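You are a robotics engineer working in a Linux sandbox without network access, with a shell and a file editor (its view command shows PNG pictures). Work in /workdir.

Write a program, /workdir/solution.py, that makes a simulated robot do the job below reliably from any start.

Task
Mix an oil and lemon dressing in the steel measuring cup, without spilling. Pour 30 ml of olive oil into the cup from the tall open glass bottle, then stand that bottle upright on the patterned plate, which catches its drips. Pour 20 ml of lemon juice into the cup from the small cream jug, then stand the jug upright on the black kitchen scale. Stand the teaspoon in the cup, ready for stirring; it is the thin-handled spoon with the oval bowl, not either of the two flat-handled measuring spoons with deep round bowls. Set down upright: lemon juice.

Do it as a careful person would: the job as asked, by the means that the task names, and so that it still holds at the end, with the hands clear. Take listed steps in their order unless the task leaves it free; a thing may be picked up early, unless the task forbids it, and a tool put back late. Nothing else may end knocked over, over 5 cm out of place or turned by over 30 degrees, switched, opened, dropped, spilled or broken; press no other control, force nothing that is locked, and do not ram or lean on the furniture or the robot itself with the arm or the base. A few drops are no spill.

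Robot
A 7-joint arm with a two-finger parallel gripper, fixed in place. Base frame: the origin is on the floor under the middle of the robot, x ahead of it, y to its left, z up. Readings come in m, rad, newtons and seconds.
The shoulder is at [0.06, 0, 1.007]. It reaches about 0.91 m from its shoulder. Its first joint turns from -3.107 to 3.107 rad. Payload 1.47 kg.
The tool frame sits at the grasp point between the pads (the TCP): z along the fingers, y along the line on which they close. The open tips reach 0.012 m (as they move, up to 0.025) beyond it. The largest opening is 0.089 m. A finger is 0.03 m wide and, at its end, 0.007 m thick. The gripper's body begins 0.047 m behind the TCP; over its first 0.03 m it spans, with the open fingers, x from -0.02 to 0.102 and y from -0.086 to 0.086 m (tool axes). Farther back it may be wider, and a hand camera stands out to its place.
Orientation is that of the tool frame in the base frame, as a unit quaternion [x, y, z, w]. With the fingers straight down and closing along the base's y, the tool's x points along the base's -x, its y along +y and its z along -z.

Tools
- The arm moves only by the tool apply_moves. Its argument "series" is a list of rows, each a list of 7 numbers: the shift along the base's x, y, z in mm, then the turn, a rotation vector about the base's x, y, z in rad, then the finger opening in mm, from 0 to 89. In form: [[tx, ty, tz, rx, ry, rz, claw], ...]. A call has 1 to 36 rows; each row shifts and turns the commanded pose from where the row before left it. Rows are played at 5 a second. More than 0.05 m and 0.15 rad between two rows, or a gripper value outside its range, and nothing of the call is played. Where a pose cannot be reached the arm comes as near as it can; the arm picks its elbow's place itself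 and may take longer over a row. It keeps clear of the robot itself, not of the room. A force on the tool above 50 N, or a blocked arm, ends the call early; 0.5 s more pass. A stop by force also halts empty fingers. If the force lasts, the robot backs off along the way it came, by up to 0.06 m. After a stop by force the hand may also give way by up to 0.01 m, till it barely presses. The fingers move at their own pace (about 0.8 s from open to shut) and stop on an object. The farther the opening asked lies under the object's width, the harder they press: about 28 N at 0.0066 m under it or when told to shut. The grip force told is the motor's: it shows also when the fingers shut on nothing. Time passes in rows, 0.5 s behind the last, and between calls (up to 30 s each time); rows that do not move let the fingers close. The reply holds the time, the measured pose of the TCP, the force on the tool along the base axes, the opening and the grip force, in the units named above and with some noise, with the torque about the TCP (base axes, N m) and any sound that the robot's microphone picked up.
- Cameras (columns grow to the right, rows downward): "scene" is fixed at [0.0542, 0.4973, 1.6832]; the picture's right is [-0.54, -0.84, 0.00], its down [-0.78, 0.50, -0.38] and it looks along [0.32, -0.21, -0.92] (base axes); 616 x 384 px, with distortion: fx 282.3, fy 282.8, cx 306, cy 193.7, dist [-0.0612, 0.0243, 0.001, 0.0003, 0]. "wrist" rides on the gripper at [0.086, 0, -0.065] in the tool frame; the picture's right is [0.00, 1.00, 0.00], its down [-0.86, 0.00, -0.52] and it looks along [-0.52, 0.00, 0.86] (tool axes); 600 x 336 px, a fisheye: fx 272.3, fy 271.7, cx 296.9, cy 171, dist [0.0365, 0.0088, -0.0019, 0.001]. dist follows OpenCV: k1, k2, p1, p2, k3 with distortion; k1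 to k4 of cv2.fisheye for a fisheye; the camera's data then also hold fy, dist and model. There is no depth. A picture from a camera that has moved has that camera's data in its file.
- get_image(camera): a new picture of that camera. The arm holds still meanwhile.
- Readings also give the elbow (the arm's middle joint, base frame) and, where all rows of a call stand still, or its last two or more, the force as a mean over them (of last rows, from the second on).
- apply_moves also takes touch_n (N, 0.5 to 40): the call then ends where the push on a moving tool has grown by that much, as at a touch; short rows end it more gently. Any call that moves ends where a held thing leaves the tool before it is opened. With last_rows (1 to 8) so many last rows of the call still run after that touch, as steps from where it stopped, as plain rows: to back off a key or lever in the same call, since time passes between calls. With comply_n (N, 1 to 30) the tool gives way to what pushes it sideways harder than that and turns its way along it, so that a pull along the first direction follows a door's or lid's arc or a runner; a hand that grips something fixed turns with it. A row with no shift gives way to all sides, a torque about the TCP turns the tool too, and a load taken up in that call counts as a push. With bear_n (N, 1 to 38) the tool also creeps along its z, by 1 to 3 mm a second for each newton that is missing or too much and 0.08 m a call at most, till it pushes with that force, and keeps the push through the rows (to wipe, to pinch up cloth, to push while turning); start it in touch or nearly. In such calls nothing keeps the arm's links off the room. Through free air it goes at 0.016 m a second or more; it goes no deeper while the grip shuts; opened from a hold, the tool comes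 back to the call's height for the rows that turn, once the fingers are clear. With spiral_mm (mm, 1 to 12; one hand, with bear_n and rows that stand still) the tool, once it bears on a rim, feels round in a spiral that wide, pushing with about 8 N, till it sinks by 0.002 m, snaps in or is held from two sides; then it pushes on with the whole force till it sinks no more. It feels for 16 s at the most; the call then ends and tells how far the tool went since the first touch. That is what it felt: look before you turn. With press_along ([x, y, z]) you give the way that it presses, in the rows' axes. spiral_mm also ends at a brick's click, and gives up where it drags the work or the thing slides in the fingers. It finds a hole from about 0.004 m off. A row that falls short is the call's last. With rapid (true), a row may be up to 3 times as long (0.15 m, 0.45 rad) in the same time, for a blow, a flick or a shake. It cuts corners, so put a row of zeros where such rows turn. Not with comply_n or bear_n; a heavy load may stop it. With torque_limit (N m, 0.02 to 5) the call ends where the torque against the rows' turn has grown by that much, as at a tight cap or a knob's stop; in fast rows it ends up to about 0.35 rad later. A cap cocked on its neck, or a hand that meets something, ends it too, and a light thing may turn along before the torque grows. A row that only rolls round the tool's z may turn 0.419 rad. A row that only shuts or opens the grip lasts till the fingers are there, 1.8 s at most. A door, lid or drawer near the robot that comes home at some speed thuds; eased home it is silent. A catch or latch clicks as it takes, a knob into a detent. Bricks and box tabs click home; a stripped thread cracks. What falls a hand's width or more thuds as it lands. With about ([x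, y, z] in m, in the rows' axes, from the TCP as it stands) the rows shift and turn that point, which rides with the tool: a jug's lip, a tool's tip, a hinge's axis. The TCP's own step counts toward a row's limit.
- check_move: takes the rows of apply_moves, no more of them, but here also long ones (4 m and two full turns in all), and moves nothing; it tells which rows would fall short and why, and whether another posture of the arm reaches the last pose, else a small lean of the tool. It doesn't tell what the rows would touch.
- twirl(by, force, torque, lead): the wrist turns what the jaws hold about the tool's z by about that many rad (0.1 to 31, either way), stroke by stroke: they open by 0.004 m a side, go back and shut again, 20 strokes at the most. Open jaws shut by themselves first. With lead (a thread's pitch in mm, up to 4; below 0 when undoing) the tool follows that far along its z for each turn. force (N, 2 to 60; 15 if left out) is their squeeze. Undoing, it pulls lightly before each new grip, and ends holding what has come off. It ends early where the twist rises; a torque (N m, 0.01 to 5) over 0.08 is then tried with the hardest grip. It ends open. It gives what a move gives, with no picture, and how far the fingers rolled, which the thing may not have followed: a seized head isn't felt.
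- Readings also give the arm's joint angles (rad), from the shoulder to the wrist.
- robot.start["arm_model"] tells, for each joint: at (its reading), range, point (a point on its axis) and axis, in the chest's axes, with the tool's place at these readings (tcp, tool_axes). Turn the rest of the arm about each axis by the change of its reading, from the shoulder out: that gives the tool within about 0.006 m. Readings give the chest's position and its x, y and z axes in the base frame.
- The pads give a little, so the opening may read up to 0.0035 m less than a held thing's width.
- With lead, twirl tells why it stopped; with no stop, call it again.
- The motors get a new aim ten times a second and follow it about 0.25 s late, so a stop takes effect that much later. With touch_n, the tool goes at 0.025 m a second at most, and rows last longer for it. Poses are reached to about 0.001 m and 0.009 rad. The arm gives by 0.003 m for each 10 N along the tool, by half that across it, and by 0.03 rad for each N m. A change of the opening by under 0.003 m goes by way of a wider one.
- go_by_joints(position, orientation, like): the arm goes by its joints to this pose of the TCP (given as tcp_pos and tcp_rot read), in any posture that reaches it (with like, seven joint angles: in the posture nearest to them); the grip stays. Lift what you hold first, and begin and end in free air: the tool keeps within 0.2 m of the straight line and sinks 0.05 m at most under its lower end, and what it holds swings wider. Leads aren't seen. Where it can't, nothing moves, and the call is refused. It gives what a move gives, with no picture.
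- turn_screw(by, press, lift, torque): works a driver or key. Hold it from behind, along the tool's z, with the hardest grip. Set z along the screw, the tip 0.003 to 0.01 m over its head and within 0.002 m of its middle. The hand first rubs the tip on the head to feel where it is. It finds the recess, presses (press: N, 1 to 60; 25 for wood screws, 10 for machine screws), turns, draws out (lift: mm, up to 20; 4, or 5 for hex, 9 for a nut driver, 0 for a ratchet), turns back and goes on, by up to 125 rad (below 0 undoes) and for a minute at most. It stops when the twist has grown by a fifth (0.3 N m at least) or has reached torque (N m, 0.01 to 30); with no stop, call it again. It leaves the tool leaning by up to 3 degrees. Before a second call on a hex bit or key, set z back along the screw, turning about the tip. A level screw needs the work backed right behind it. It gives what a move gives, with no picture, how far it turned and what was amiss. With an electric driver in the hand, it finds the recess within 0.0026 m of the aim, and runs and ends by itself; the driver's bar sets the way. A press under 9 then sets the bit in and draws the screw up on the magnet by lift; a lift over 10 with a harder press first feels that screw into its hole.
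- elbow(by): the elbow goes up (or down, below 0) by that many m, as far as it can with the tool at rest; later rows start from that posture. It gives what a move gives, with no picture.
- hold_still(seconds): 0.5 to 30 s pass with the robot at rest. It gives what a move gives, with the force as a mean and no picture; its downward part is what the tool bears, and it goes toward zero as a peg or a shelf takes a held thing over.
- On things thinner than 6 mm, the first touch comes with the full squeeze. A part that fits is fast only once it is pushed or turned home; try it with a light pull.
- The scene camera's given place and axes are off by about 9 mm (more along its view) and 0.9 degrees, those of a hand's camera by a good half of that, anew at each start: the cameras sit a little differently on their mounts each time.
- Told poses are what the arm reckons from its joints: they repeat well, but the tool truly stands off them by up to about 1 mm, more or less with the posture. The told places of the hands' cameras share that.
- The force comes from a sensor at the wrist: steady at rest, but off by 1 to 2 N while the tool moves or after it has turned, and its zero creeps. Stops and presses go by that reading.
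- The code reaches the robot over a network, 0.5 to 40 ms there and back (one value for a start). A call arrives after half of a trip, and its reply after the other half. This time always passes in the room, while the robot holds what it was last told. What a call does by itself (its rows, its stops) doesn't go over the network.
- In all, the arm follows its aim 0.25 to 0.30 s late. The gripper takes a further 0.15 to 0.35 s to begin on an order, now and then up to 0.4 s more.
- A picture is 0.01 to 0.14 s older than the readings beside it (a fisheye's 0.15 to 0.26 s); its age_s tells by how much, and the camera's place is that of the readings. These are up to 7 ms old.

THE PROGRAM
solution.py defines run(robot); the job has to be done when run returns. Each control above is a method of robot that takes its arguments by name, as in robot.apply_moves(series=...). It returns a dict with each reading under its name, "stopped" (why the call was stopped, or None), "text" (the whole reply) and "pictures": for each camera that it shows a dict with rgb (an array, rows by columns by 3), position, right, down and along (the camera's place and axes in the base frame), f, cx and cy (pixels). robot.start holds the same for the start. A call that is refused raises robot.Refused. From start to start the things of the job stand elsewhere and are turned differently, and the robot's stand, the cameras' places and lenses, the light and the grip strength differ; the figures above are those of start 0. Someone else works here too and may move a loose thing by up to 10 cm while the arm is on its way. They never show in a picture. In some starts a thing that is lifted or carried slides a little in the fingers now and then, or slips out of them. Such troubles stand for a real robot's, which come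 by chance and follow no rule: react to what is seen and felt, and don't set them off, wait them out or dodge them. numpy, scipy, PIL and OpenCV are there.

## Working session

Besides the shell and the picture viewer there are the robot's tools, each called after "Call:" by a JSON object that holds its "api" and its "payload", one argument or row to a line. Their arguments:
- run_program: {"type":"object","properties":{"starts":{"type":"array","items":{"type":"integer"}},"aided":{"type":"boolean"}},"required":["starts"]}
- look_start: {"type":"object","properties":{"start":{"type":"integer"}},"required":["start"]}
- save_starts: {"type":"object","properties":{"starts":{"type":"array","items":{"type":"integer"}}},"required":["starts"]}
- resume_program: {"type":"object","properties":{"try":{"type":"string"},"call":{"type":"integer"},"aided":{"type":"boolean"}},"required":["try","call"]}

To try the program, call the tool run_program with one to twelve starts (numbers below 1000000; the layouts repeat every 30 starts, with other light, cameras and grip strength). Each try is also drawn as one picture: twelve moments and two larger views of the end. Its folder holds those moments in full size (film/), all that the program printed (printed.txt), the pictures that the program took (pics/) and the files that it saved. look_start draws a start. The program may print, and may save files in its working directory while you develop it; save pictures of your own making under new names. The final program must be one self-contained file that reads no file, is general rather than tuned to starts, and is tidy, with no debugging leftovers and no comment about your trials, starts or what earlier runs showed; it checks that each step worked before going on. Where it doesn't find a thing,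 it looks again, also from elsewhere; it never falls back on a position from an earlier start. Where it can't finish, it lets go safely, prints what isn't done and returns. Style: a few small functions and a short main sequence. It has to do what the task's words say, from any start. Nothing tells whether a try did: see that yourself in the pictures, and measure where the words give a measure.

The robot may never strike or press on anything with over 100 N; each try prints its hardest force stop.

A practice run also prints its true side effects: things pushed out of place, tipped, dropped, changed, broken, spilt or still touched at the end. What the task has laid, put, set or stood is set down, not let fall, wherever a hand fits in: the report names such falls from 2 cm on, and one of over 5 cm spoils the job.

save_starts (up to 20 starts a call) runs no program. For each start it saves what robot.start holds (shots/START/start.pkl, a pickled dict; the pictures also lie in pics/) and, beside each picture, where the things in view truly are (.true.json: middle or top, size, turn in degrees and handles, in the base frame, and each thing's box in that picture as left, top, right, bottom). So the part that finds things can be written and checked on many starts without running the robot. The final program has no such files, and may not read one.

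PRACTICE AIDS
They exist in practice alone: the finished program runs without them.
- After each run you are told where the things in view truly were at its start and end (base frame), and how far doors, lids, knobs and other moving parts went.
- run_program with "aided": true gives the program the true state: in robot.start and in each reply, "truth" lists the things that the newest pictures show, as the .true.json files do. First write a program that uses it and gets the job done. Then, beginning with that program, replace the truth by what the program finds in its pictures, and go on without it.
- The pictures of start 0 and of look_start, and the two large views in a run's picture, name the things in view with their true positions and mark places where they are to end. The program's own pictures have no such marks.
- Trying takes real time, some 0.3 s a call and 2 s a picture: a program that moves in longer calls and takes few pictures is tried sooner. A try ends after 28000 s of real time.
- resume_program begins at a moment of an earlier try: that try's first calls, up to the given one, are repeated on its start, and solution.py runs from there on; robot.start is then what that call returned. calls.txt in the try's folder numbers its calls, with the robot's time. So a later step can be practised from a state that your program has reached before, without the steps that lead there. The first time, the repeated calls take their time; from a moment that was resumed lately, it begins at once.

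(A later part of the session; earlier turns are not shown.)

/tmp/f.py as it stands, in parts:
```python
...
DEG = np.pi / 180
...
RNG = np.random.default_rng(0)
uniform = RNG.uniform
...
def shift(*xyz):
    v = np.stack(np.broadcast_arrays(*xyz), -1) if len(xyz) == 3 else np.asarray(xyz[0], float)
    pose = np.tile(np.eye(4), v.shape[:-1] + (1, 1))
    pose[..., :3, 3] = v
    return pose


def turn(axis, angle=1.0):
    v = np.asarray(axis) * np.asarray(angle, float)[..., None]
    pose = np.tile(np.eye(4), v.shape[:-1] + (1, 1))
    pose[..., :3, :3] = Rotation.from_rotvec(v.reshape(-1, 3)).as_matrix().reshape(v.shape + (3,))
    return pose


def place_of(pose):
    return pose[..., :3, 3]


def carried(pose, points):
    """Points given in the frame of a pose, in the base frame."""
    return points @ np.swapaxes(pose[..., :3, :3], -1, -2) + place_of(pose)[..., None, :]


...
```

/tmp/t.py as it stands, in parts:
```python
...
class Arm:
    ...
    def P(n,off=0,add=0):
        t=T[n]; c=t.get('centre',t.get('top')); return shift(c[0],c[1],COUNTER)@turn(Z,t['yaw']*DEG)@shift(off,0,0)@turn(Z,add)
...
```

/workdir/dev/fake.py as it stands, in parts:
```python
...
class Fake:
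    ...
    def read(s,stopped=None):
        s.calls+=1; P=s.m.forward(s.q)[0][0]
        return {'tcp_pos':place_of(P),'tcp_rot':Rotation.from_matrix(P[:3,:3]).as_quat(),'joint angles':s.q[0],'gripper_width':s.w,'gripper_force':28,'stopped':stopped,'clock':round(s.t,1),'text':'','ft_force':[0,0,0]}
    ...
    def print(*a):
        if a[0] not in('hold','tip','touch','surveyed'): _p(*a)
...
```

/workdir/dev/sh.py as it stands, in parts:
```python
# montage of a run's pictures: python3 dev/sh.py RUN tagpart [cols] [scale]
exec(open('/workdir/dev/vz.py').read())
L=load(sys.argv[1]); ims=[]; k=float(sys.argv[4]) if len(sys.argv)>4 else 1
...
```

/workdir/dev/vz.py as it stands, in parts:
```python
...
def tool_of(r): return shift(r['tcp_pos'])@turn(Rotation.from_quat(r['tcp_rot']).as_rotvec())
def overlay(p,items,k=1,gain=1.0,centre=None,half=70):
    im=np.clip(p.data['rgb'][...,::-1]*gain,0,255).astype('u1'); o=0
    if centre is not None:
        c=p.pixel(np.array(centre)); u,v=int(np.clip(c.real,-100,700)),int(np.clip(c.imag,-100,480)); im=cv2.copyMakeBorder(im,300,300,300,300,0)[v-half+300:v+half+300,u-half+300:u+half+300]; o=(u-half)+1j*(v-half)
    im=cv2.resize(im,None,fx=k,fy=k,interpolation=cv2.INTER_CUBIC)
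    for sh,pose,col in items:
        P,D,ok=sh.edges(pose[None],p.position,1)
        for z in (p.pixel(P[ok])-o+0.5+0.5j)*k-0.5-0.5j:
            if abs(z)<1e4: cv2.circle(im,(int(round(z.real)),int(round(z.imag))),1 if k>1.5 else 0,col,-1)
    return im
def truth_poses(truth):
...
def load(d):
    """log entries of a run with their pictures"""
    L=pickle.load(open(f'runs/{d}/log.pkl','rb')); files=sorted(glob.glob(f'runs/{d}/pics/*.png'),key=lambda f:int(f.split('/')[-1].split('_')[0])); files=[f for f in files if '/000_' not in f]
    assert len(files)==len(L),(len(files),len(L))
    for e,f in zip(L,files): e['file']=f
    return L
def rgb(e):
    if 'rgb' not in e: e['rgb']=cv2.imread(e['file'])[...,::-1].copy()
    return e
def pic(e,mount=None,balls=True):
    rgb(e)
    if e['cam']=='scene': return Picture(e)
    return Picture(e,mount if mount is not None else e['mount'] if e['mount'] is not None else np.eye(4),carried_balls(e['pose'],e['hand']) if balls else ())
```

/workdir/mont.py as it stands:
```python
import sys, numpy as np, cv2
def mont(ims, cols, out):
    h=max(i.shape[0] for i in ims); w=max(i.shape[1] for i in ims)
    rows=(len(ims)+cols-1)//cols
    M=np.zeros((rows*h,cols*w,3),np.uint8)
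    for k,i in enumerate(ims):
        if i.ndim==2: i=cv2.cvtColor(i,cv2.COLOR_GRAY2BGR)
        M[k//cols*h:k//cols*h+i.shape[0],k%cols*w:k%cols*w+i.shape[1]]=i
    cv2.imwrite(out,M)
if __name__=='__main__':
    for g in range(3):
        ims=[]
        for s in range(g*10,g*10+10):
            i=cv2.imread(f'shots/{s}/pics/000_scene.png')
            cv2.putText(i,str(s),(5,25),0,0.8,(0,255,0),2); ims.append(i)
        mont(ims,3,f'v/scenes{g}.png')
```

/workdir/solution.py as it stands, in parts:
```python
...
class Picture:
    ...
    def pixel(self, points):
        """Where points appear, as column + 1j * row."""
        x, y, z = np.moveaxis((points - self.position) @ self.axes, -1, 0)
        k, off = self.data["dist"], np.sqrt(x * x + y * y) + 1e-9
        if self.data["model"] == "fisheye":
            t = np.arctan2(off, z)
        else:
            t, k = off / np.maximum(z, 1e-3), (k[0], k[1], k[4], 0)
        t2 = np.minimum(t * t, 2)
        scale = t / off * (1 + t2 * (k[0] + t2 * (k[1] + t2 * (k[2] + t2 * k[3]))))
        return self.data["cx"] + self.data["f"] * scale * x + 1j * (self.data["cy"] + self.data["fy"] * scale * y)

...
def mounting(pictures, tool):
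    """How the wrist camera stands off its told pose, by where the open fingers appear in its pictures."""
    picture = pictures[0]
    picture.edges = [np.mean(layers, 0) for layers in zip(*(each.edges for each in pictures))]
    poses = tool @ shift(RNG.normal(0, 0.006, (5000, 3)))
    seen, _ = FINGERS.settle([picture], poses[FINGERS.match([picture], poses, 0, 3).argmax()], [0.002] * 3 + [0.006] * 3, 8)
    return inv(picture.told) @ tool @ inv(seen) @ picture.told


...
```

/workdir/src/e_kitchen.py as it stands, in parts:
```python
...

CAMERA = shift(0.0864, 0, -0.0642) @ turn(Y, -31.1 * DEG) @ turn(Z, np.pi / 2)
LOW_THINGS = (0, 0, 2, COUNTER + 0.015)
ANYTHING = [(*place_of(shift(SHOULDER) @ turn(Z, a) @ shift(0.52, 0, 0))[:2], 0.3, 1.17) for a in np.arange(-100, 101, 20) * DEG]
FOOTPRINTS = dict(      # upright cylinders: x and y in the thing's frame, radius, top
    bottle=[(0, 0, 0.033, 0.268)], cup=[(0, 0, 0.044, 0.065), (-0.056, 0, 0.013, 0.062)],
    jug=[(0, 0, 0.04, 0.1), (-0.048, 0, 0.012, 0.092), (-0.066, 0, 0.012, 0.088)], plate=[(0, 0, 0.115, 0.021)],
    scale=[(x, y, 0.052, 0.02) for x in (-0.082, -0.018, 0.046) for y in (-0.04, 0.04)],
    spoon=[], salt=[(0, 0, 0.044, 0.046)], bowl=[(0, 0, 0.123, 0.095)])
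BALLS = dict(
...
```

View /workdir/v/s.png

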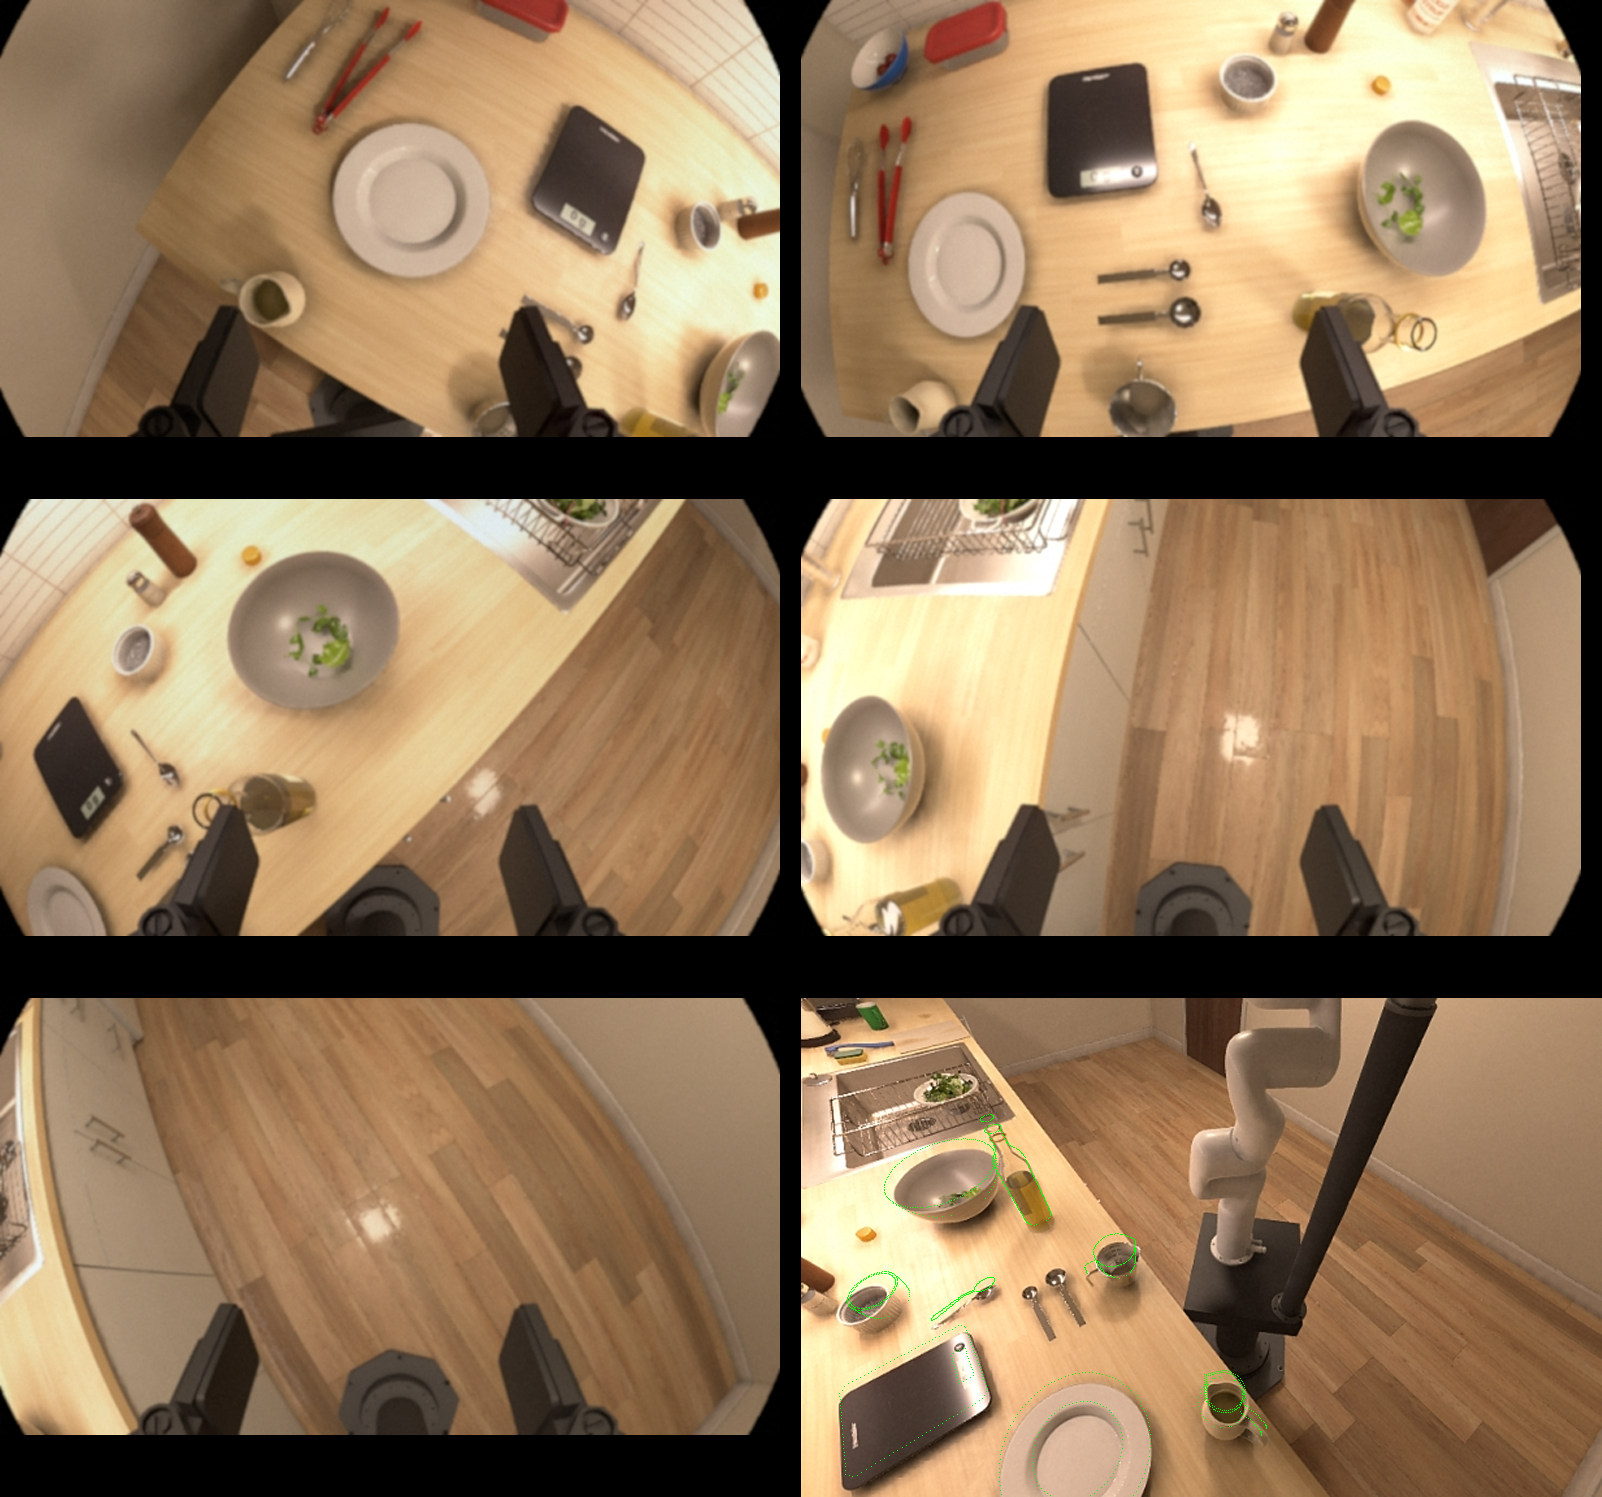

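```bash
cd /workdir; cp src/b_see.py /tmp/b_see_old.py; cat > src/b_see.py <<'E'


# ---------------------------------------------------------------- pictures, and outlines fitted to them

class Picture:
    """A picture of the wrist camera with its geometry, and the directions of its edges as doubled complex
    angles.  What the balls (x, y, z, radius) hide is left out."""

    def __init__(self, data, correction=np.eye(4), balls=()):
        self.data, self.told = data, shift(data["position"])
        self.told[:3, :3] = np.transpose([data["right"], data["down"], data["along"]])
        self.axes, self.position = (self.told @ correction)[:3, :3], place_of(self.told @ correction)
        self.colour = np.log(cv2.GaussianBlur(data["rgb"].astype(np.float32), (0, 0), 0.7) + 12)
        rows, columns = np.indices(self.colour.shape[:2])
        pixels = columns + 1j * rows
        self.shown = np.abs(pixels - data["cx"] - 1j * data["cy"]) < 1.12 * data["f"]
        for *centre, radius in balls:
            size = 1.1 * data["f"] * np.arcsin(min(1, radius / norm(centre - self.position)))
            self.shown &= np.abs(pixels - self.pixel(np.array(centre))) > size
        slope = (cv2.Scharr(self.colour, -1, 1, 0) + 1j * cv2.Scharr(self.colour, -1, 0, 1)) / 32
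        energy = (np.abs(slope) ** 2).sum(2)
        edges = self.shown * (slope ** 2).sum(2) / ((energy + ndimage.maximum_filter(energy, 3)) / 2 + 12 * np.median(energy))
        self.edges = [ndimage.gaussian_filter(edges, blur) for blur in (2.0, 1.0, 0.4)]

    def pixel(self, points):
        """Where points appear, as column + 1j * row."""
        x, y, z = np.moveaxis((points - self.position) @ self.axes, -1, 0)
        k, off = self.data["dist"], np.sqrt(x * x + y * y) + 1e-9
        t = np.arctan2(off, z)
        t2 = np.minimum(t * t, 2)
        scale = t / off * (1 + t2 * (k[0] + t2 * (k[1] + t2 * (k[2] + t2 * k[3]))))
        return self.data["cx"] + self.data["f"] * scale * x + 1j * (self.data["cy"] + self.data["fy"] * scale * y)

    @staticmethod
    def sample(layer, pixel, order=1):
        return ndimage.map_coordinates(layer, [pixel.imag, pixel.real], order=order)


def spaced(line, spacing):
    """Evenly spaced rows along a line of rows (x, y, z, radius) given in mm, and its direction at each."""
    line = np.array(line, float) / 1000
    ends = np.r_[0, np.cumsum(norm(np.diff(line[:, :3], axis=0), axis=1))]
    curve, along = interpolate.PchipInterpolator(ends, line), np.arange(spacing / 2, ends[-1], spacing)
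    return curve(along), curve(along, 1)[:, :3]


def ring(radius, height, thick=0.0, spout=0.0, wide=1.0):
    """A level ring, perhaps drawn out along x to a spout that takes that much of it to either side."""
    angle = np.linspace(-np.pi, np.pi, 73)
    out = np.maximum(0, 1 - np.hypot(angle, 0.1) / wide)
    radius = radius + spout * (out / out.max()) ** 2
    return np.c_[radius * np.cos(angle), radius * np.sin(angle), np.full(73, height), np.full(73, thick)]


def mirrored(line):
    return [line, np.array(line) * (1, -1, 1, 1)]


class Shape:
    """The outline of a thing, in mm: rods along lines, and the profile (radius, height) of a round body."""

    def __init__(self, lines, profile=None, spacing=0.002):
        self.rods, self.directions = (np.vstack(part) for part in zip(*(spaced(line, spacing) for line in lines)))
        self.profile = np.zeros((3, 0))
        if profile:
            radius, height = np.array(profile).T / 1000
            curve, height = interpolate.PchipInterpolator(height, radius), np.linspace(height[0], height[-1], 2000)
            length = height + 0.03 * np.cumsum(np.abs(np.gradient(np.arctan(curve(height, 1)))))
            height = np.interp(np.arange(length[0], length[-1], spacing), length, height)
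            self.profile = np.array([height, curve(height), curve(height, 1)])

    def edges(self, poses, eye, every):
        """The outline's points and directions as seen from the eye, and which of them show."""
        rods, back = self.rods[::every], poses[:, :3, :3].swapaxes(1, 2)
        points, directions = carried(poses, rods[:, :3]), self.directions[::every] @ back
        side = np.cross(directions, points - eye)
        points += side * (rods[:, 3] * (-1) ** np.arange(len(rods)) / norm(side, axis=2))[..., None]
        parts = [(points, directions, np.ones(points.shape[:2], bool))]
        height, radius, slope = self.profile[:, ::every]
        x, y, z = np.einsum("nji,ni->jn", back, eye - place_of(poses))[..., None]
        cosine = (radius + slope * (z - height)) / (np.hypot(x, y) + 1e-9)
        for side in (-1, 1):
            angle = np.arctan2(y, x) + side * np.arccos(np.clip(cosine, -1, 1))
            out = np.stack([np.cos(angle), np.sin(angle), 0 * angle], -1)
            points = carried(poses, out * radius[:, None] + Z * height[:, None])
            parts.append((points, np.cross((out - Z * slope[:, None]) @ back, points - eye), np.abs(cosine) < 1))
        return (np.concatenate(part, 1) for part in zip(*parts))

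    def match(self, pictures, poses, sharpness=2, every=1):
        """How well the pictures' edges follow the outline in each pose, from 0 (by chance) to 1."""
        total, count = 0, 0
        for picture in pictures:
            points, directions, shows = self.edges(poses, picture.position, every)
            pixel = picture.pixel(points)
            way = picture.pixel(points + 1e-4 * directions) - pixel
            found = picture.sample(picture.edges[sharpness], pixel, min(sharpness, 1))
            total = total - (shows * (found * way.conj() / (way + 1e-12)).real).sum(1)
            count = count + (shows & picture.sample(picture.shown, pixel, 0)).sum(1)
        return total / np.maximum(count, 0.5 * shows.sum(1) * len(pictures) ** 0.7)

    def settle(self, pictures, pose, spread, about=(0, 0, 0), rounds=12, count=200):
        """The best matching pose near the given one, and its match.  spread: how far it may be off along
        its own x, y and z and in its turns round them, which go about a point of it."""
        mean, scatter = np.zeros(6), np.diag(spread)
        for k in range(rounds):
            change = mean + RNG.normal(0, 1, (count, len(scatter))) @ scatter
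            poses = pose @ shift(change[:, :3] + about) @ turn(change[:, 3:]) @ shift(-np.array(about))
            match = self.match(pictures, poses, 3 * k // rounds, 3 if 3 * k < 2 * rounds else 1)
            best = change[np.argsort(-match)[:12]]
            weights = np.linspace(2, 0, 12) / 12
            mean, scatter = weights @ best, (best - mean) * np.sqrt(weights)[:, None]
        return poses[match.argmax()], match.max()


FINGERS = Shape(mirrored([(15, 52.9, -26, 0), (15, 52.9, -5, 0)]) + mirrored([(15, 52, -3, 0), (15, 52, 12.1, 0)])
                + mirrored([(15, 52, 12.1, 0), (15, 46, 12.1, 0)]) + mirrored([(13, 44.5, 11.8, 0), (-13.9, 44.5, 11.8, 0)])
                + mirrored([(-13.9, 44.5, 11.8, 0), (-13.9, 44.5, -20, 0)]), spacing=0.001)


def mounting(pictures, tool):
    """How the wrist camera stands off its told pose, by where the open fingers appear in its pictures."""
    picture = pictures[0]
    picture.edges = [np.mean(layers, 0) for layers in zip(*(each.edges for each in pictures))]
    poses = tool @ shift(RNG.normal(0, 0.006, (5000, 3)))
    seen, _ = FINGERS.settle([picture], poses[FINGERS.match([picture], poses, 0, 3).argmax()], [0.002] * 3 + [0.006] * 3, rounds=18)
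    return inv(picture.told) @ tool @ inv(seen) @ picture.told
E
cat > src/b_things.py <<'E'


def oval(x, length, width, height):
    angle = np.linspace(-2.9, 2.9, 40)
    return np.c_[x + length / 2 * np.cos(angle), width / 2 * np.sin(angle), np.full(40, height), np.zeros(40)]


def frame(left, right, half, height):
    """The four sides of a level oblong."""
    return [[(x, -half, height, 0), (x, half, height, 0)] for x in (left, right)] + mirrored([(left, half, height, 0), (right, half, height, 0)])


SHAPES = dict(
    bottle=Shape([ring(14, 245, 1.5), ring(12, 268, 1)], [(26, 0), (29.5, 1), (31, 4), (31, 165), (27, 181), (15, 200), (12, 212), (12, 240)]),
    cup=Shape([ring(41.5, 64.5, 0.8, 6), [(-43, 0, 61, 1.5), (-60, 0, 61, 1.5), (-67, 0, 54, 1.5), (-67, 0, 30, 1.5)]], [(25, 0), (27.5, 1), (41, 60)]),
    jug=Shape([ring(29, 98.5, 1.5, 8), [(-32, 0, 80, 5), (-50, 0, 85, 5), (-66, 0, 79, 5), (-73, 0, 65, 5), (-68, 0, 48, 5), (-57, 0, 33, 5), (-40, 0, 24, 5)]],
              [(27, 0), (32, 8), (36, 20), (37.5, 35), (35, 52), (29, 72), (28, 82)]),
    plate=Shape([ring(115, 20), ring(70, 10)], spacing=0.006),
    scale=Shape(frame(-123, 87, 82, 18) + frame(-111, -86, 31, 18), spacing=0.005),
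    spoon=Shape([oval(49, 44, 28, 7), [(27, 0, 8, 2), (5, 0, 13, 2), (-60, 0, 3, 4.5)]], spacing=0.001),
    salt=Shape([ring(42, 46, 2)], [(36, 0), (40, 2), (44, 44)]),
    bowl=Shape([ring(125, 92)], [(50, 0), (90, 25), (115, 60), (124, 88)], spacing=0.006))
E
python3 - <<'E'
import re
s=open('/workdir/dev/vz.py').read()
s=s.replace("    if e['cam']=='scene': return Picture(e)\n","")
s+='''
CAMERA = shift(0.0864, 0, -0.0642) @ turn(Y, -31.1 * DEG) @ turn(Z, np.pi / 2)
def remount(L):
    """redo the finger calibration of a log"""
    V=[rgb(e) for e in L[:8] if e['tag']=='survey' and e['cam']=='wrist']
    return mounting([Picture(e) for e in V],Picture(V[0]).told@inv(CAMERA))
def vec(P): return np.r_[place_of(P)*1000,Rotation.from_matrix(P[:3,:3]).as_rotvec()/DEG]
'''
open('/workdir/dev/vz.py','w').write(s)
E
cat > /tmp/a.py <<'E'
exec(open('/workdir/dev/vz.py').read())
for S in (1,3,4,5,7,9,15,22,27):
    L=load(f'011_start{S}'); t=time.time()
    print(S,vec(L[6]['mount']).round(2)); 
    for k in range(2): print('  ',vec(remount(L)).round(2),round(time.time()-t,1))
E
python3 /tmp/a.py; python3 -c "
import json; print(json.load(open('/workdir/runs/011_start1/pics/000_wrist.json')))"; python3 - <<'E'
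import pickle
L=pickle.load(open('/workdir/runs/011_start1/log.pkl','rb')); print(L[2]['truth'][:4])
E
```

```text
1 [-2.85  2.81  8.99  0.49 -0.46  0.31]
   [-1.97  1.05  9.8  -0.68 -0.81  0.53] 0.4
   [-2.66  1.95  9.26 -0.08 -0.62  0.24] 0.8
3 [ 4.87 -3.   -0.98 -0.25  0.23  0.21]
   [ 2.93 -0.9  -1.74  0.88  1.11  0.13] 0.4
   [ 5.88 -3.1  -0.68 -0.32 -0.18  0.32] 0.7
4 [ 2.98 -0.89 11.67 -0.54 -0.02  0.4 ]
   [ 0.91 -0.66 11.35 -0.33  0.93  0.03] 0.4
   [ 1.22 -0.72 11.48 -0.4   0.77  0.08] 0.7
5 [-0.88  1.06  2.49 -0.25 -0.57  0.08]
   [-1.27  2.1   1.83  0.39 -0.42 -0.  ] 0.4
   [-1.82  1.97  2.    0.29 -0.18 -0.11] 0.7
7 [ 1.93 -0.05 -4.55  0.02 -0.6  -0.13]
   [ 0.89  1.02 -4.98  0.68 -0.2  -0.36] 0.5
   [ 0.83  0.66 -4.92  0.46 -0.19 -0.39] 0.8
9 [-2.86  0.05  7.13 -0.31  0.19 -0.02]
   [-1.78  0.42  6.89 -0.14 -0.31  0.16] 0.3
   [-1.54  0.78  6.7   0.07 -0.4   0.24] 0.6
15 [ 1.43  4.28  1.85  0.2  -0.04 -0.28]
   [ 1.39  4.37  1.76  0.23 -0.03 -0.31] 0.4
   [ 0.89  3.31  2.17 -0.36  0.17 -0.41] 0.7
22 [ 2.26 -5.04 -4.67  0.09  0.28  0.1 ]
   [ 0.78 -3.83 -5.25  0.83  0.86 -0.15] 0.4
   [ 2.1  -1.6  -6.45  2.03  0.46  0.21] 0.7
27 [-2.86 -2.63 -2.99  0.26 -0.19 -0.4 ]
   [-2.37 -1.64 -3.59  0.84 -0.38 -0.31] 0.3
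   [-0.87 -2.51 -3.31  0.38 -1.02 -0.06] 0.7
{'position': [0.1812, -0.1751, 1.3586], 'right': [-0.0011, 1.0, 0.0016], 'down': [0.8573, 0.0001, 0.5147], 'along': [0.5147, 0.002, -0.8573], 'f': 272.3, 'cx': 296.9, 'cy': 171.0, 'fy': 271.7, 'dist': [0.0365, 0.0088, -0.0019, 0.001], 'model': 'fisheye', 'age_s': 0.237}
[{'name': 'olive oil bottle', 'centre': [0.326, -0.327, 1.034], 'size': [0.064, 0.064, 0.268], 'yaw': -133.0, 'tilt': 0, 'foot_top_z': [0.9, 1.168]}, {'name': 'steel measuring cup', 'centre': [0.327, -0.178, 0.932], 'size': [0.117, 0.084, 0.065], 'yaw': 1.0, 'tilt': 0, 'foot_top_z': [0.9, 0.965]}, {'name': 'salad plate', 'centre': [0.549, 0.263, 0.911], 'size': [0.23, 0.226, 0.021], 'yaw': 4.0, 'tilt': 0, 'foot_top_z': [0.9, 0.921]}, {'name': 'lemon juice jug', 'centre': [0.306, 0.062, 0.95], 'size': [0.115, 0.075, 0.1], 'yaw': 167.0, 'tilt': 0, 'foot_top_z': [0.9, 1.0], 'handles': [[0.254, 0.074, 0.964]]}]
```

```bash
cd /workdir; python3 - <<'E'
s=open('src/b_see.py').read()
s=s.replace("best = change[np.argsort(-match)[:12]]","best = change[np.argsort(0.002 * ((change / np.maximum(spread, 1e-9)) ** 2).sum(1) - match)[:12]]")
s=s.replace("[0.002] * 3 + [0.006] * 3, rounds=18)","[0.002] * 3 + [0.002] * 3, rounds=18)")
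open('src/b_see.py','w').write(s)
E
cat > dev/db.py <<'E'
# index of all logged wrist pictures with fresh mounts -> dev/db.pkl
exec(open('/workdir/dev/vz.py').read())
import os
DB=pickle.load(open('dev/db.pkl','rb')) if os.path.exists('dev/db.pkl') and len(sys.argv)<2 else {}
for d in sorted(glob.glob('runs/*/log.pkl')):
    d=d.split('/')[1]
    if d in DB: continue
    try: L=load(d)
    except AssertionError as x: print(d,x); continue
    m=remount(L); print(d,vec(m).round(2),vec(remount(L)).round(2))
    for e in L: e['mount']=m; e.pop('rgb',None); e['run']=d
    DB[d]=L
pickle.dump(DB,open('dev/db.pkl','wb'))
E
python3 dev/db.py; python3 - <<'E'
import pickle,collections
DB=pickle.load(open('/workdir/dev/db.pkl','rb')); S=collections.defaultdict(collections.Counter)
for L in DB.values():
    for e in L[:6]:
        for t in e['truth']: S[t['name']][tuple(t.get('size',()))]+=1
for n in S: print(n,dict(S[n]))
E
```

```text
009_start10 [-7.8  -4.82 -1.5   0.1  -0.04  0.1 ] [-7.73 -4.81 -1.53  0.05 -0.04  0.23]
009_start11 [ -4.51   2.32 -11.37   0.01   0.03  -0.03] [ -4.37   2.21 -11.37  -0.03  -0.02   0.  ]
009_start13 [ 3.52 -3.65  4.03  0.08 -0.    0.03] [ 3.48 -3.75  4.09  0.04  0.   -0.02]
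009_start15 [ 1.47  3.88  1.83 -0.06 -0.01 -0.19] [ 1.55  3.77  1.93 -0.11 -0.06 -0.23]
009_start2 [ 0.66  3.69  9.33 -0.05  0.02 -0.06] [ 0.56  3.54  9.46 -0.12  0.   -0.15]
009_start22 [ 3.06 -5.27 -4.9  -0.   -0.05  0.11] [ 2.78 -5.15 -4.72  0.01  0.02  0.04]
009_start27 [-2.85 -3.07 -3.12  0.14 -0.15 -0.25] [-3.21 -3.43 -2.91 -0.05  0.01 -0.24]
009_start3 [ 5.23 -2.62 -0.98  0.01  0.04  0.14] [ 5.04 -2.9  -0.97 -0.2   0.11  0.18]
009_start4 [ 2.7   0.15 10.92  0.24  0.02  0.19] [ 2.23  0.06 11.21  0.09  0.25  0.13]
009_start5 [-2.18  1.2   2.28 -0.19  0.01 -0.13] [-2.13  1.81  1.96  0.21 -0.05 -0.13]
009_start7 [ 1.14 -0.11 -4.49  0.04 -0.14 -0.03] [ 1.05 -0.16 -4.39 -0.02 -0.2  -0.19]
009_start9 [-2.33  0.56  6.82  0.02 -0.07  0.08] [-2.41  0.65  6.79 -0.01 -0.06  0.04]
010_start0 [ 1.08 -0.19 -0.38  0.01  0.07 -0.17] [ 1.21 -0.06 -0.35  0.04 -0.01 -0.19]
010_start1 [-3.82  2.09  9.42 -0.04 -0.07  0.07] [-4.04  2.01  9.48 -0.07 -0.01 -0.  ]
010_start10 [-7.79 -4.88 -1.2  -0.02  0.04  0.16] [-7.6  -4.87 -1.24 -0.04 -0.02  0.26]
010_start13 [ 3.57 -3.7   4.07  0.05 -0.02  0.02] [ 3.38 -3.67  4.08  0.05  0.06 -0.02]
010_start15 [ 1.38  3.83  1.93 -0.08  0.01 -0.22] [ 1.62  3.81  2.08 -0.06 -0.07 -0.15]
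010_start22 [ 2.91 -5.13 -4.75  0.08 -0.01  0.1 ] [ 2.44 -4.89 -4.89  0.12  0.22  0.12]
010_start27 [-2.96 -3.2  -2.93 -0.05 -0.09 -0.31] [-2.67 -3.32 -3.04  0.01 -0.21 -0.2 ]
010_start3 [ 5.22 -2.46 -1.08  0.1   0.02  0.14] [ 5.2  -2.98 -0.98 -0.16  0.03  0.12]
010_start4 [ 2.16 -0.3  11.35 -0.09  0.27  0.14] [ 2.49 -0.19 11.33 -0.08  0.17  0.27]
010_start5 [-2.08  1.46  2.17  0.02 -0.   -0.02] [-2.16  1.5   2.22  0.01 -0.04 -0.18]
010_start7 [ 0.71 -0.13 -4.48 -0.04 -0.03 -0.21] [ 0.76 -0.04 -4.45  0.04 -0.03 -0.11]
010_start9 [-2.64  0.58  6.82 -0.04 -0.   -0.06] [-2.45  0.69  6.66  0.05 -0.    0.1 ]
011_start1 [-3.9   2.17  9.45  0.01 -0.05  0.06] [-3.89  2.15  9.36  0.06 -0.03  0.06]
011_start10 [-7.06 -4.74 -1.37  0.07 -0.25  0.28] [-7.61 -4.48 -1.33  0.2  -0.04  0.19]
011_start15 [ 1.57  3.88  1.99  0.02 -0.1  -0.24] [ 1.71  3.82  1.94 -0.1  -0.13 -0.13]
011_start22 [ 2.84 -5.41 -4.61 -0.08  0.05  0.11] [ 2.8  -4.93 -4.99  0.15  0.01 -0.02]
011_start27 [-2.91 -3.1  -3.09  0.06 -0.12 -0.26] [-3.09 -3.36 -3.25  0.01 -0.   -0.07]
011_start3 [ 5.2  -2.6  -1.14  0.08  0.05  0.15] [ 5.23 -2.73 -1.07 -0.05  0.06  0.18]
011_start4 [ 2.68 -0.28 11.26 -0.13  0.06  0.29] [ 2.21  0.03 10.96  0.05  0.21  0.04]
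011_start5 [-2.45  1.42  2.3  -0.06  0.08 -0.16] [-1.87  1.64  2.04  0.15 -0.15 -0.06]
011_start7 [ 0.97 -0.15 -4.3  -0.04 -0.15 -0.14] [ 0.7   0.15 -4.44  0.16 -0.03 -0.17]
011_start9 [-2.7   0.69  6.82  0.04  0.04 -0.05] [-2.5   0.45  6.87 -0.01 -0.01  0.02]
olive oil bottle {(0.064, 0.064, 0.268): 204}
steel measuring cup {(0.117, 0.084, 0.065): 204}
salad plate {(0.23, 0.226, 0.021): 204}
lemon juice jug {(0.115, 0.075, 0.1): 204}
kitchen scale pan {(0.146, 0.14): 204}
teaspoon {(0.14, 0.029, 0.014): 204}
big measuring spoon {(0.15, 0.043, 0.018): 39}
small measuring spoon {(0.138, 0.03, 0.013): 34}
kitchen scale tare button {(): 14}
grey bowl {(0.235, 0.231, 0.093): 14}
lettuce leaf {(0.054, 0.046, 0.023): 13}
radish sprout {(0.065, 0.038, 0.012): 9}
pak choi leaf {(0.065, 0.032, 0.011): 6, (0.066, 0.031, 0.01): 1}
kitchen scale {(0.17, 0.22, 0.018): 5}
```

```bash
cd /workdir; cat > dev/tune.py <<'E'
exec(open('/workdir/dev/vz.py').read())
DB=pickle.load(open('dev/db.pkl','rb')); name=sys.argv[1]
def handle(p,th,pts): return [(x,0,z,th) for x,z in pts]
M=dict(
 jug=(lambda p:Shape([ring(p[0],p[1],p[2],p[3],p[4])+[p[26],0,0,0],[(-32,0,p[6],p[5]),(-50,0,p[7],p[5]),(p[8],0,79,p[5]),(p[9],0,65,p[5]),(p[10],0,48,p[5]),(p[11],0,33,p[5]),(-40,0,p[12],p[5])]],
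        [(p[13],0),(p[14],8),(p[15],20),(p[16],35),(p[17],52),(p[18],66),(p[19],80)]),
      [29,98.5,1.5,8,1,5,80,85,-66,-73,-68,-57,24,27,32,36,37.5,35,31,28,0,0,0,0,0,0,0],[.7,.7,.4,.7,.12,.7,2,2,2,1.5,2,2,2,1.5,1,.7,.7,.7,.7,.7,0,0,0,0,0,0,.5]),
 cup=(lambda p:Shape([ring(p[0],p[1],p[2],p[3],p[4])+[p[13],0,0,0],[(-43,0,p[5],p[6]),(-58,0,p[7],p[6]),(p[8],0,54,p[6]),(p[9],0,35,p[6])]],[(p[10]-2,0),(p[10],2),(p[11],31),(p[12],60)]),
      [41.5,64.5,.8,6,.8,61,1.5,61,-67,-67,27.5,34.3,41,0],[.5,.5,.3,.7,.15,1.5,.5,1.5,1.5,1.5,.7,.7,.7,.5]),
 bottle=(lambda p:Shape([ring(p[0],p[1],p[2]),ring(p[3],p[4],p[5])],[(p[6]-4,0),(p[6],5),(p[6],p[7]),(p[8],175),(p[9],185),(p[10],195),(p[11],205),(p[12],215),(p[12],240)]),
      [14,245,1.5,12.5,267,1,31.3,160,29.5,25,18,13.5,12],[.7,2,.4,.7,1,.3,.4,3,1,1,1,1,.5]),
 plate=(lambda p:Shape([ring(p[0],p[1]),ring(p[2],p[3]),ring(p[4],p[5])],spacing=.006),[114,20,74,14,60,6],[1,1,3,3,3,2]),
 scale=(lambda p:Shape([[(p[0],-70,p[3],0),(p[0],70,p[3],0)],[(p[1],-70,p[3],0),(p[1],70,p[3],0)]]+mirrored([(-112,p[2],p[3],0),(76,p[2],p[3],0)])+[np.array(l)+(0,p[7],0,0) for l in frame(p[4],p[5],p[6],18)],spacing=.004),[-126,90,83,16,-111,-86,31,1],[2,2,2,2,1.5,1.5,1.5,1.5]),
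 spoon=(lambda p:Shape([oval(p[0],p[1],p[2],p[3]),[(26,0,p[4],p[5]),(5,0,p[6],p[7]),(-30,0,p[8],p[9]),(-60,0,p[10],p[11])]],spacing=.001),[49,44,28,7,8,2,13,2,8,3,3,4.5],[1,1,1,1.5,1.5,.4,1.5,.4,1.5,.4,1,.4]),
 salt=(lambda p:Shape([ring(p[0],p[1],p[2])],[(p[3]-3,0),(p[3],4),(p[4],40)]),[42,45,2,40,44],[1,1,.5,1.5,1.5]),
 bowl=(lambda p:Shape([ring(p[0],p[1],p[2])],spacing=.006),[116,92,1],[2,2,.5]))
make,p,sig=M[name]; p=np.array(p,float); sig=np.array(sig,float)
C=[]
for L in DB.values():
    for e in L:
        if e['cam']!='wrist': continue
        T=truth_poses([t for t in e['truth'] if t.get('tilt',0)==0])
        if name=='bowl' and 'scale' in T: T['bowl']=T['scale']@shift(-0.203,-0.47,0)
        if e['held']==name:
            if name=='spoon' or abs(e['read']['gripper_width']-dict(jug=.0733,bottle=.062)[name])>.001 or e['run'][-2:] not in('t1','t2','t4','t5','11','13'): continue
            P=tool_of(e['read'])@inv(e['grip'])
        elif name in T and T[name][2,3]<0.921: P=T[name]
        else: continue
        c=place_of(P)+P[:3,2]*dict(bottle=.16,jug=.07,cup=.04).get(name,0.01); v=(c-e['position']); d=norm(v); v/=d
        if abs(v@e['down'])<.45 and v@e['along']>.65: C.append((d,e,P))
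C.sort(key=lambda c:c[0]); print(len(C)); r=np.random.default_rng(1)
ds=np.array([c[0] for c in C]); want=np.geomspace(ds[0],min(ds[-1],0.6),60); idx=[]
for w in want:
    idx.append([i for i in np.argsort(np.abs(np.log(ds/w))+r.uniform(0,.15,len(ds))) if i not in idx][0])
C=[(pic(dict(C[i][1]),balls=C[i][1]['held']!=name),C[i][2],C[i][0]) for i in idx]
for c in C: c[0].colour=None
poses=[c[1] for c in C]
for it in range(4):
    sh=make(p); R=[sh.settle([c[0]],c[1],[.0012,.0012,.0005,.002,.002,.015] if name not in('bowl',) else [.004,.004,.0005,0,0,0]) for c in C]; poses=[x[0] for x in R]
    off=np.array([vec(inv(c[1])@P) for c,P in zip(C,poses)]); print('match %.3f'%np.mean([x[1] for x in R]),'off',off.mean(0).round(2),off.std(0).round(2),flush=True)
    if it==3: break
    for sweep in range(2):
      for j in np.nonzero(sig)[0]:
        xs=np.linspace(-2,2,7)*sig[j]*0.7**(2*it+sweep); ys=[]
        for x in xs:
            q=p.copy(); q[j]+=x; s=make(q); ys.append(np.mean([s.match([c[0]],P[None],1 if it==0 else 2)[0] for c,P in zip(C,poses)]))
        ys=np.array(ys); w=np.exp((ys-ys.max())/(0.25*(ys.max()-ys.min())+1e-9)); p[j]+=w@xs/w.sum()
    print(p.round(2).tolist(),flush=True)
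ims=[]
for k in range(0,60,5):
    pc,_,d=C[k]; h=int(np.clip(dict(bottle=.13,plate=.13,scale=.14,bowl=.14).get(name,.07)*272/d,30,200)); ims.append(cv2.resize(overlay(pc,[(sh,poses[k],(0,255,0))],200/h,1.2,place_of(poses[k])+poses[k][:3,2]*dict(bottle=.16,jug=.07,cup=.04).get(name,0.01),h),(400,400)))
mont(ims,4,f'v/t_{name}.png')
E
export OMP_NUM_THREADS=1; (python3 dev/tune.py jug > /tmp/t_jug.txt 2>&1; python3 dev/tune.py spoon > /tmp/t_spoon.txt 2>&1;python3 dev/tune.py salt > /tmp/t_salt.txt 2>&1; python3 dev/tune.py bowl > /tmp/t_bowl.txt 2>&1 ) & (for n in cup bottle plate scale; do python3 dev/tune.py $n > /tmp/t_$n.txt 2>&1; done); wait; tail -n 9 /tmp/t_*.txt
```

```text
==> /tmp/t_bottle.txt <==
159
match 0.401 off [ 0.49 -0.27  0.1  -0.01 -0.01 -0.2 ] [1.28 1.94 0.46 0.1  0.1  0.72]
[13.03, 245.54, 0.79, 11.51, 266.93, 0.41, 31.22, 165.83, 28.99, 24.0, 18.57, 13.52, 12.55]
match 0.421 off [ 0.6  -0.3   0.19  0.02 -0.01 -0.16] [1.48 1.98 0.64 0.11 0.11 0.92]
[12.49, 245.6, 0.88, 11.49, 267.45, 0.14, 31.23, 165.96, 28.95, 23.99, 18.72, 13.54, 12.56]
match 0.416 off [ 0.55 -0.14  0.31  0.   -0.02 -0.08] [1.38 1.89 0.6  0.12 0.13 0.78]
[12.56, 245.74, 0.98, 11.39, 267.56, 0.12, 31.2, 166.05, 28.96, 23.94, 18.84, 13.61, 12.52]
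match 0.422 off [ 0.59 -0.26  0.3  -0.   -0.01 -0.1 ] [1.34 1.87 0.65 0.12 0.14 0.71]

==> /tmp/t_bowl.txt <==
219
match 0.438 off [-0.26  0.68 -0.04  0.    0.    0.  ] [2.58 2.11 0.65 0.   0.   0.  ]
[116.19, 91.68, 0.17]
match 0.516 off [-0.36  1.1   0.15  0.    0.    0.  ] [2.56 2.72 0.93 0.   0.   0.  ]
[116.27, 91.71, 0.01]
match 0.517 off [-0.07  0.93 -0.01  0.    0.    0.  ] [2.95 2.94 0.68 0.   0.   0.  ]
[116.33, 91.76, -0.0]
match 0.519 off [-0.3   1.14  0.02  0.    0.    0.  ] [2.4  2.47 0.8  0.   0.   0.  ]

==> /tmp/t_cup.txt <==
359
match 0.356 off [ 0.21 -0.03  0.09 -0.01 -0.01  0.07] [1.19 1.35 0.72 0.08 0.09 0.84]
[42.04, 64.7, 0.24, 5.36, 0.62, 61.45, 1.09, 59.4, -65.43, -69.88, 26.24, 34.09, 41.12, 0.13]
match 0.425 off [ 0.36  0.01  0.03 -0.    0.02  0.08] [1.17 1.49 0.75 0.08 0.1  0.67]
[42.03, 64.75, 0.02, 5.57, 0.59, 60.16, 1.12, 59.53, -65.31, -70.78, 25.91, 34.43, 40.99, 0.23]
match 0.448 off [ 0.27  0.07  0.02 -0.02  0.02  0.16] [1.2  1.37 0.75 0.11 0.11 0.88]
[42.03, 64.76, 0.0, 5.63, 0.59, 60.06, 1.15, 59.42, -65.35, -71.02, 25.66, 34.6, 40.74, 0.21]
match 0.451 off [ 0.28  0.11 -0.12 -0.01  0.01  0.21] [1.19 1.43 0.76 0.12 0.12 0.77]

==> /tmp/t_jug.txt <==
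235
match 0.331 off [-0.37  0.32  0.17 -0.01 -0.03  0.06] [1.22 1.42 0.45 0.06 0.08 0.89]
[29.29, 98.52, 1.08, 7.57, 0.83, 5.42, 84.0, 85.58, -64.4, -71.41, -66.34, -54.39, 26.41, 28.44, 31.27, 34.86, 37.51, 34.73, 31.96, 29.71, 0.0, 0.0, 0.0, 0.0, 0.0, 0.0, 0.1]
match 0.386 off [-0.46  0.41  0.36  0.   -0.    0.04] [1.36 1.35 0.63 0.09 0.09 0.82]
[29.36, 98.52, 1.1, 7.59, 0.78, 5.63, 84.32, 85.99, -63.99, -71.43, -66.25, -53.43, 25.73, 28.68, 31.13, 34.82, 37.6, 34.94, 32.2, 30.33, 0.0, 0.0, 0.0, 0.0, 0.0, 0.0, 0.11]
match 0.396 off [-0.38  0.48  0.22 -0.   -0.01  0.12] [1.34 1.34 0.59 0.08 0.12 0.86]
[29.4, 98.54, 1.13, 7.53, 0.76, 5.74, 84.12, 86.14, -64.04, -71.59, -66.0, -53.18, 26.23, 28.76, 31.09, 34.82, 37.6, 35.03, 32.23, 30.4, 0.0, 0.0, 0.0, 0.0, 0.0, 0.0, 0.08]
match 0.401 off [-0.43  0.4   0.27  0.    0.01  0.13] [1.46 1.19 0.58 0.08 0.09 0.75]

==> /tmp/t_plate.txt <==
285
match 0.315 off [-0.47  0.01  0.52  0.   -0.    0.04] [1.75 2.13 0.59 0.12 0.11 0.76]
[114.31, 20.03, 78.97, 14.53, 64.73, 3.86]
match 0.459 off [-0.05 -0.03  0.39  0.02  0.01 -0.04] [1.58 2.16 0.67 0.08 0.1  0.65]
[114.49, 20.15, 79.34, 14.75, 64.79, 4.37]
match 0.466 off [-0.06 -0.03  0.3   0.01 -0.02  0.01] [1.67 2.15 0.76 0.08 0.1  0.63]
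[114.57, 20.28, 79.43, 14.84, 64.88, 4.5]
match 0.467 off [-0.1   0.02  0.19 -0.    0.02 -0.07] [1.57 2.25 0.7  0.09 0.08 0.68]

==> /tmp/t_salt.txt <==
70
match 0.408 off [ 0.27  0.19  0.33  0.   -0.   -0.04] [2.13 1.47 0.77 0.15 0.15 0.96]
[42.04, 44.76, 1.65, 42.71, 43.06]
match 0.434 off [ 0.    0.09  0.23 -0.02  0.01 -0.04] [2.   1.48 0.59 0.11 0.1  0.98]
[42.29, 44.97, 1.77, 42.88, 43.21]
match 0.443 off [ 0.02  0.28  0.1  -0.03  0.01 -0.01] [2.01 1.55 0.68 0.11 0.1  0.77]
[42.38, 45.1, 1.82, 43.06, 43.35]
match 0.448 off [ 0.18  0.23  0.01 -0.02  0.02 -0.  ] [2.22 1.41 0.69 0.14 0.12 0.8 ]

==> /tmp/t_scale.txt <==
245
match 0.552 off [-0.91 -0.36  1.16  0.01 -0.08  0.12] [2.19 2.22 1.27 0.19 0.18 0.39]
[-126.23, 90.69, 83.62, 15.86, -114.34, -89.47, 30.0, 0.45]
match 0.638 off [-0.62 -0.14  0.72  0.01 -0.04  0.08] [1.71 1.98 1.   0.12 0.12 0.39]
[-125.93, 91.28, 83.85, 15.86, -114.99, -90.1, 30.28, 0.23]
match 0.665 off [-0.56 -0.04  0.49  0.01 -0.02  0.08] [1.6  1.92 0.92 0.09 0.11 0.37]
[-125.9, 91.62, 83.98, 15.82, -115.19, -90.27, 30.33, 0.23]
match 0.666 off [-0.51  0.01  0.24  0.02 -0.03  0.04] [1.6  1.94 0.87 0.1  0.11 0.37]

==> /tmp/t_spoon.txt <==
258
match 0.466 off [-1.02 -0.45  0.04 -0.   -0.03  0.25] [2.26 1.76 0.6  0.11 0.09 1.39]
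[48.79, 44.58, 28.29, 7.27, 10.87, 2.07, 11.74, 1.57, 7.46, 3.18, 3.5, 4.17]
match 0.484 off [-0.99 -0.46  0.08  0.   -0.02  0.27] [2.28 1.67 0.56 0.1  0.1  1.29]
[48.65, 45.0, 28.19, 7.38, 12.15, 2.35, 11.35, 1.74, 7.0, 3.19, 3.76, 4.19]
match 0.488 off [-1.1  -0.51  0.06 -0.01 -0.    0.3 ] [2.06 1.63 0.66 0.1  0.11 1.22]
[48.55, 45.04, 28.1, 7.42, 12.54, 2.32, 11.03, 1.81, 6.89, 3.21, 3.53, 4.17]
match 0.488 off [-0.85 -0.56 -0.03  0.02 -0.01  0.32] [2.34 1.55 0.53 0.09 0.1  1.14]
```

```bash
cd /workdir; python3 -c "
import cv2,numpy as np
a=[cv2.imread(f'v/t_{n}.png') for n in ('jug','cup','bottle','spoon')]
cv2.imwrite('v/s.png',cv2.resize(np.vstack([np.hstack(a[:2]),np.hstack(a[2:])]),None,fx=.62,fy=.62,interpolation=cv2.INTER_AREA))"
```

```text
(no output)
```

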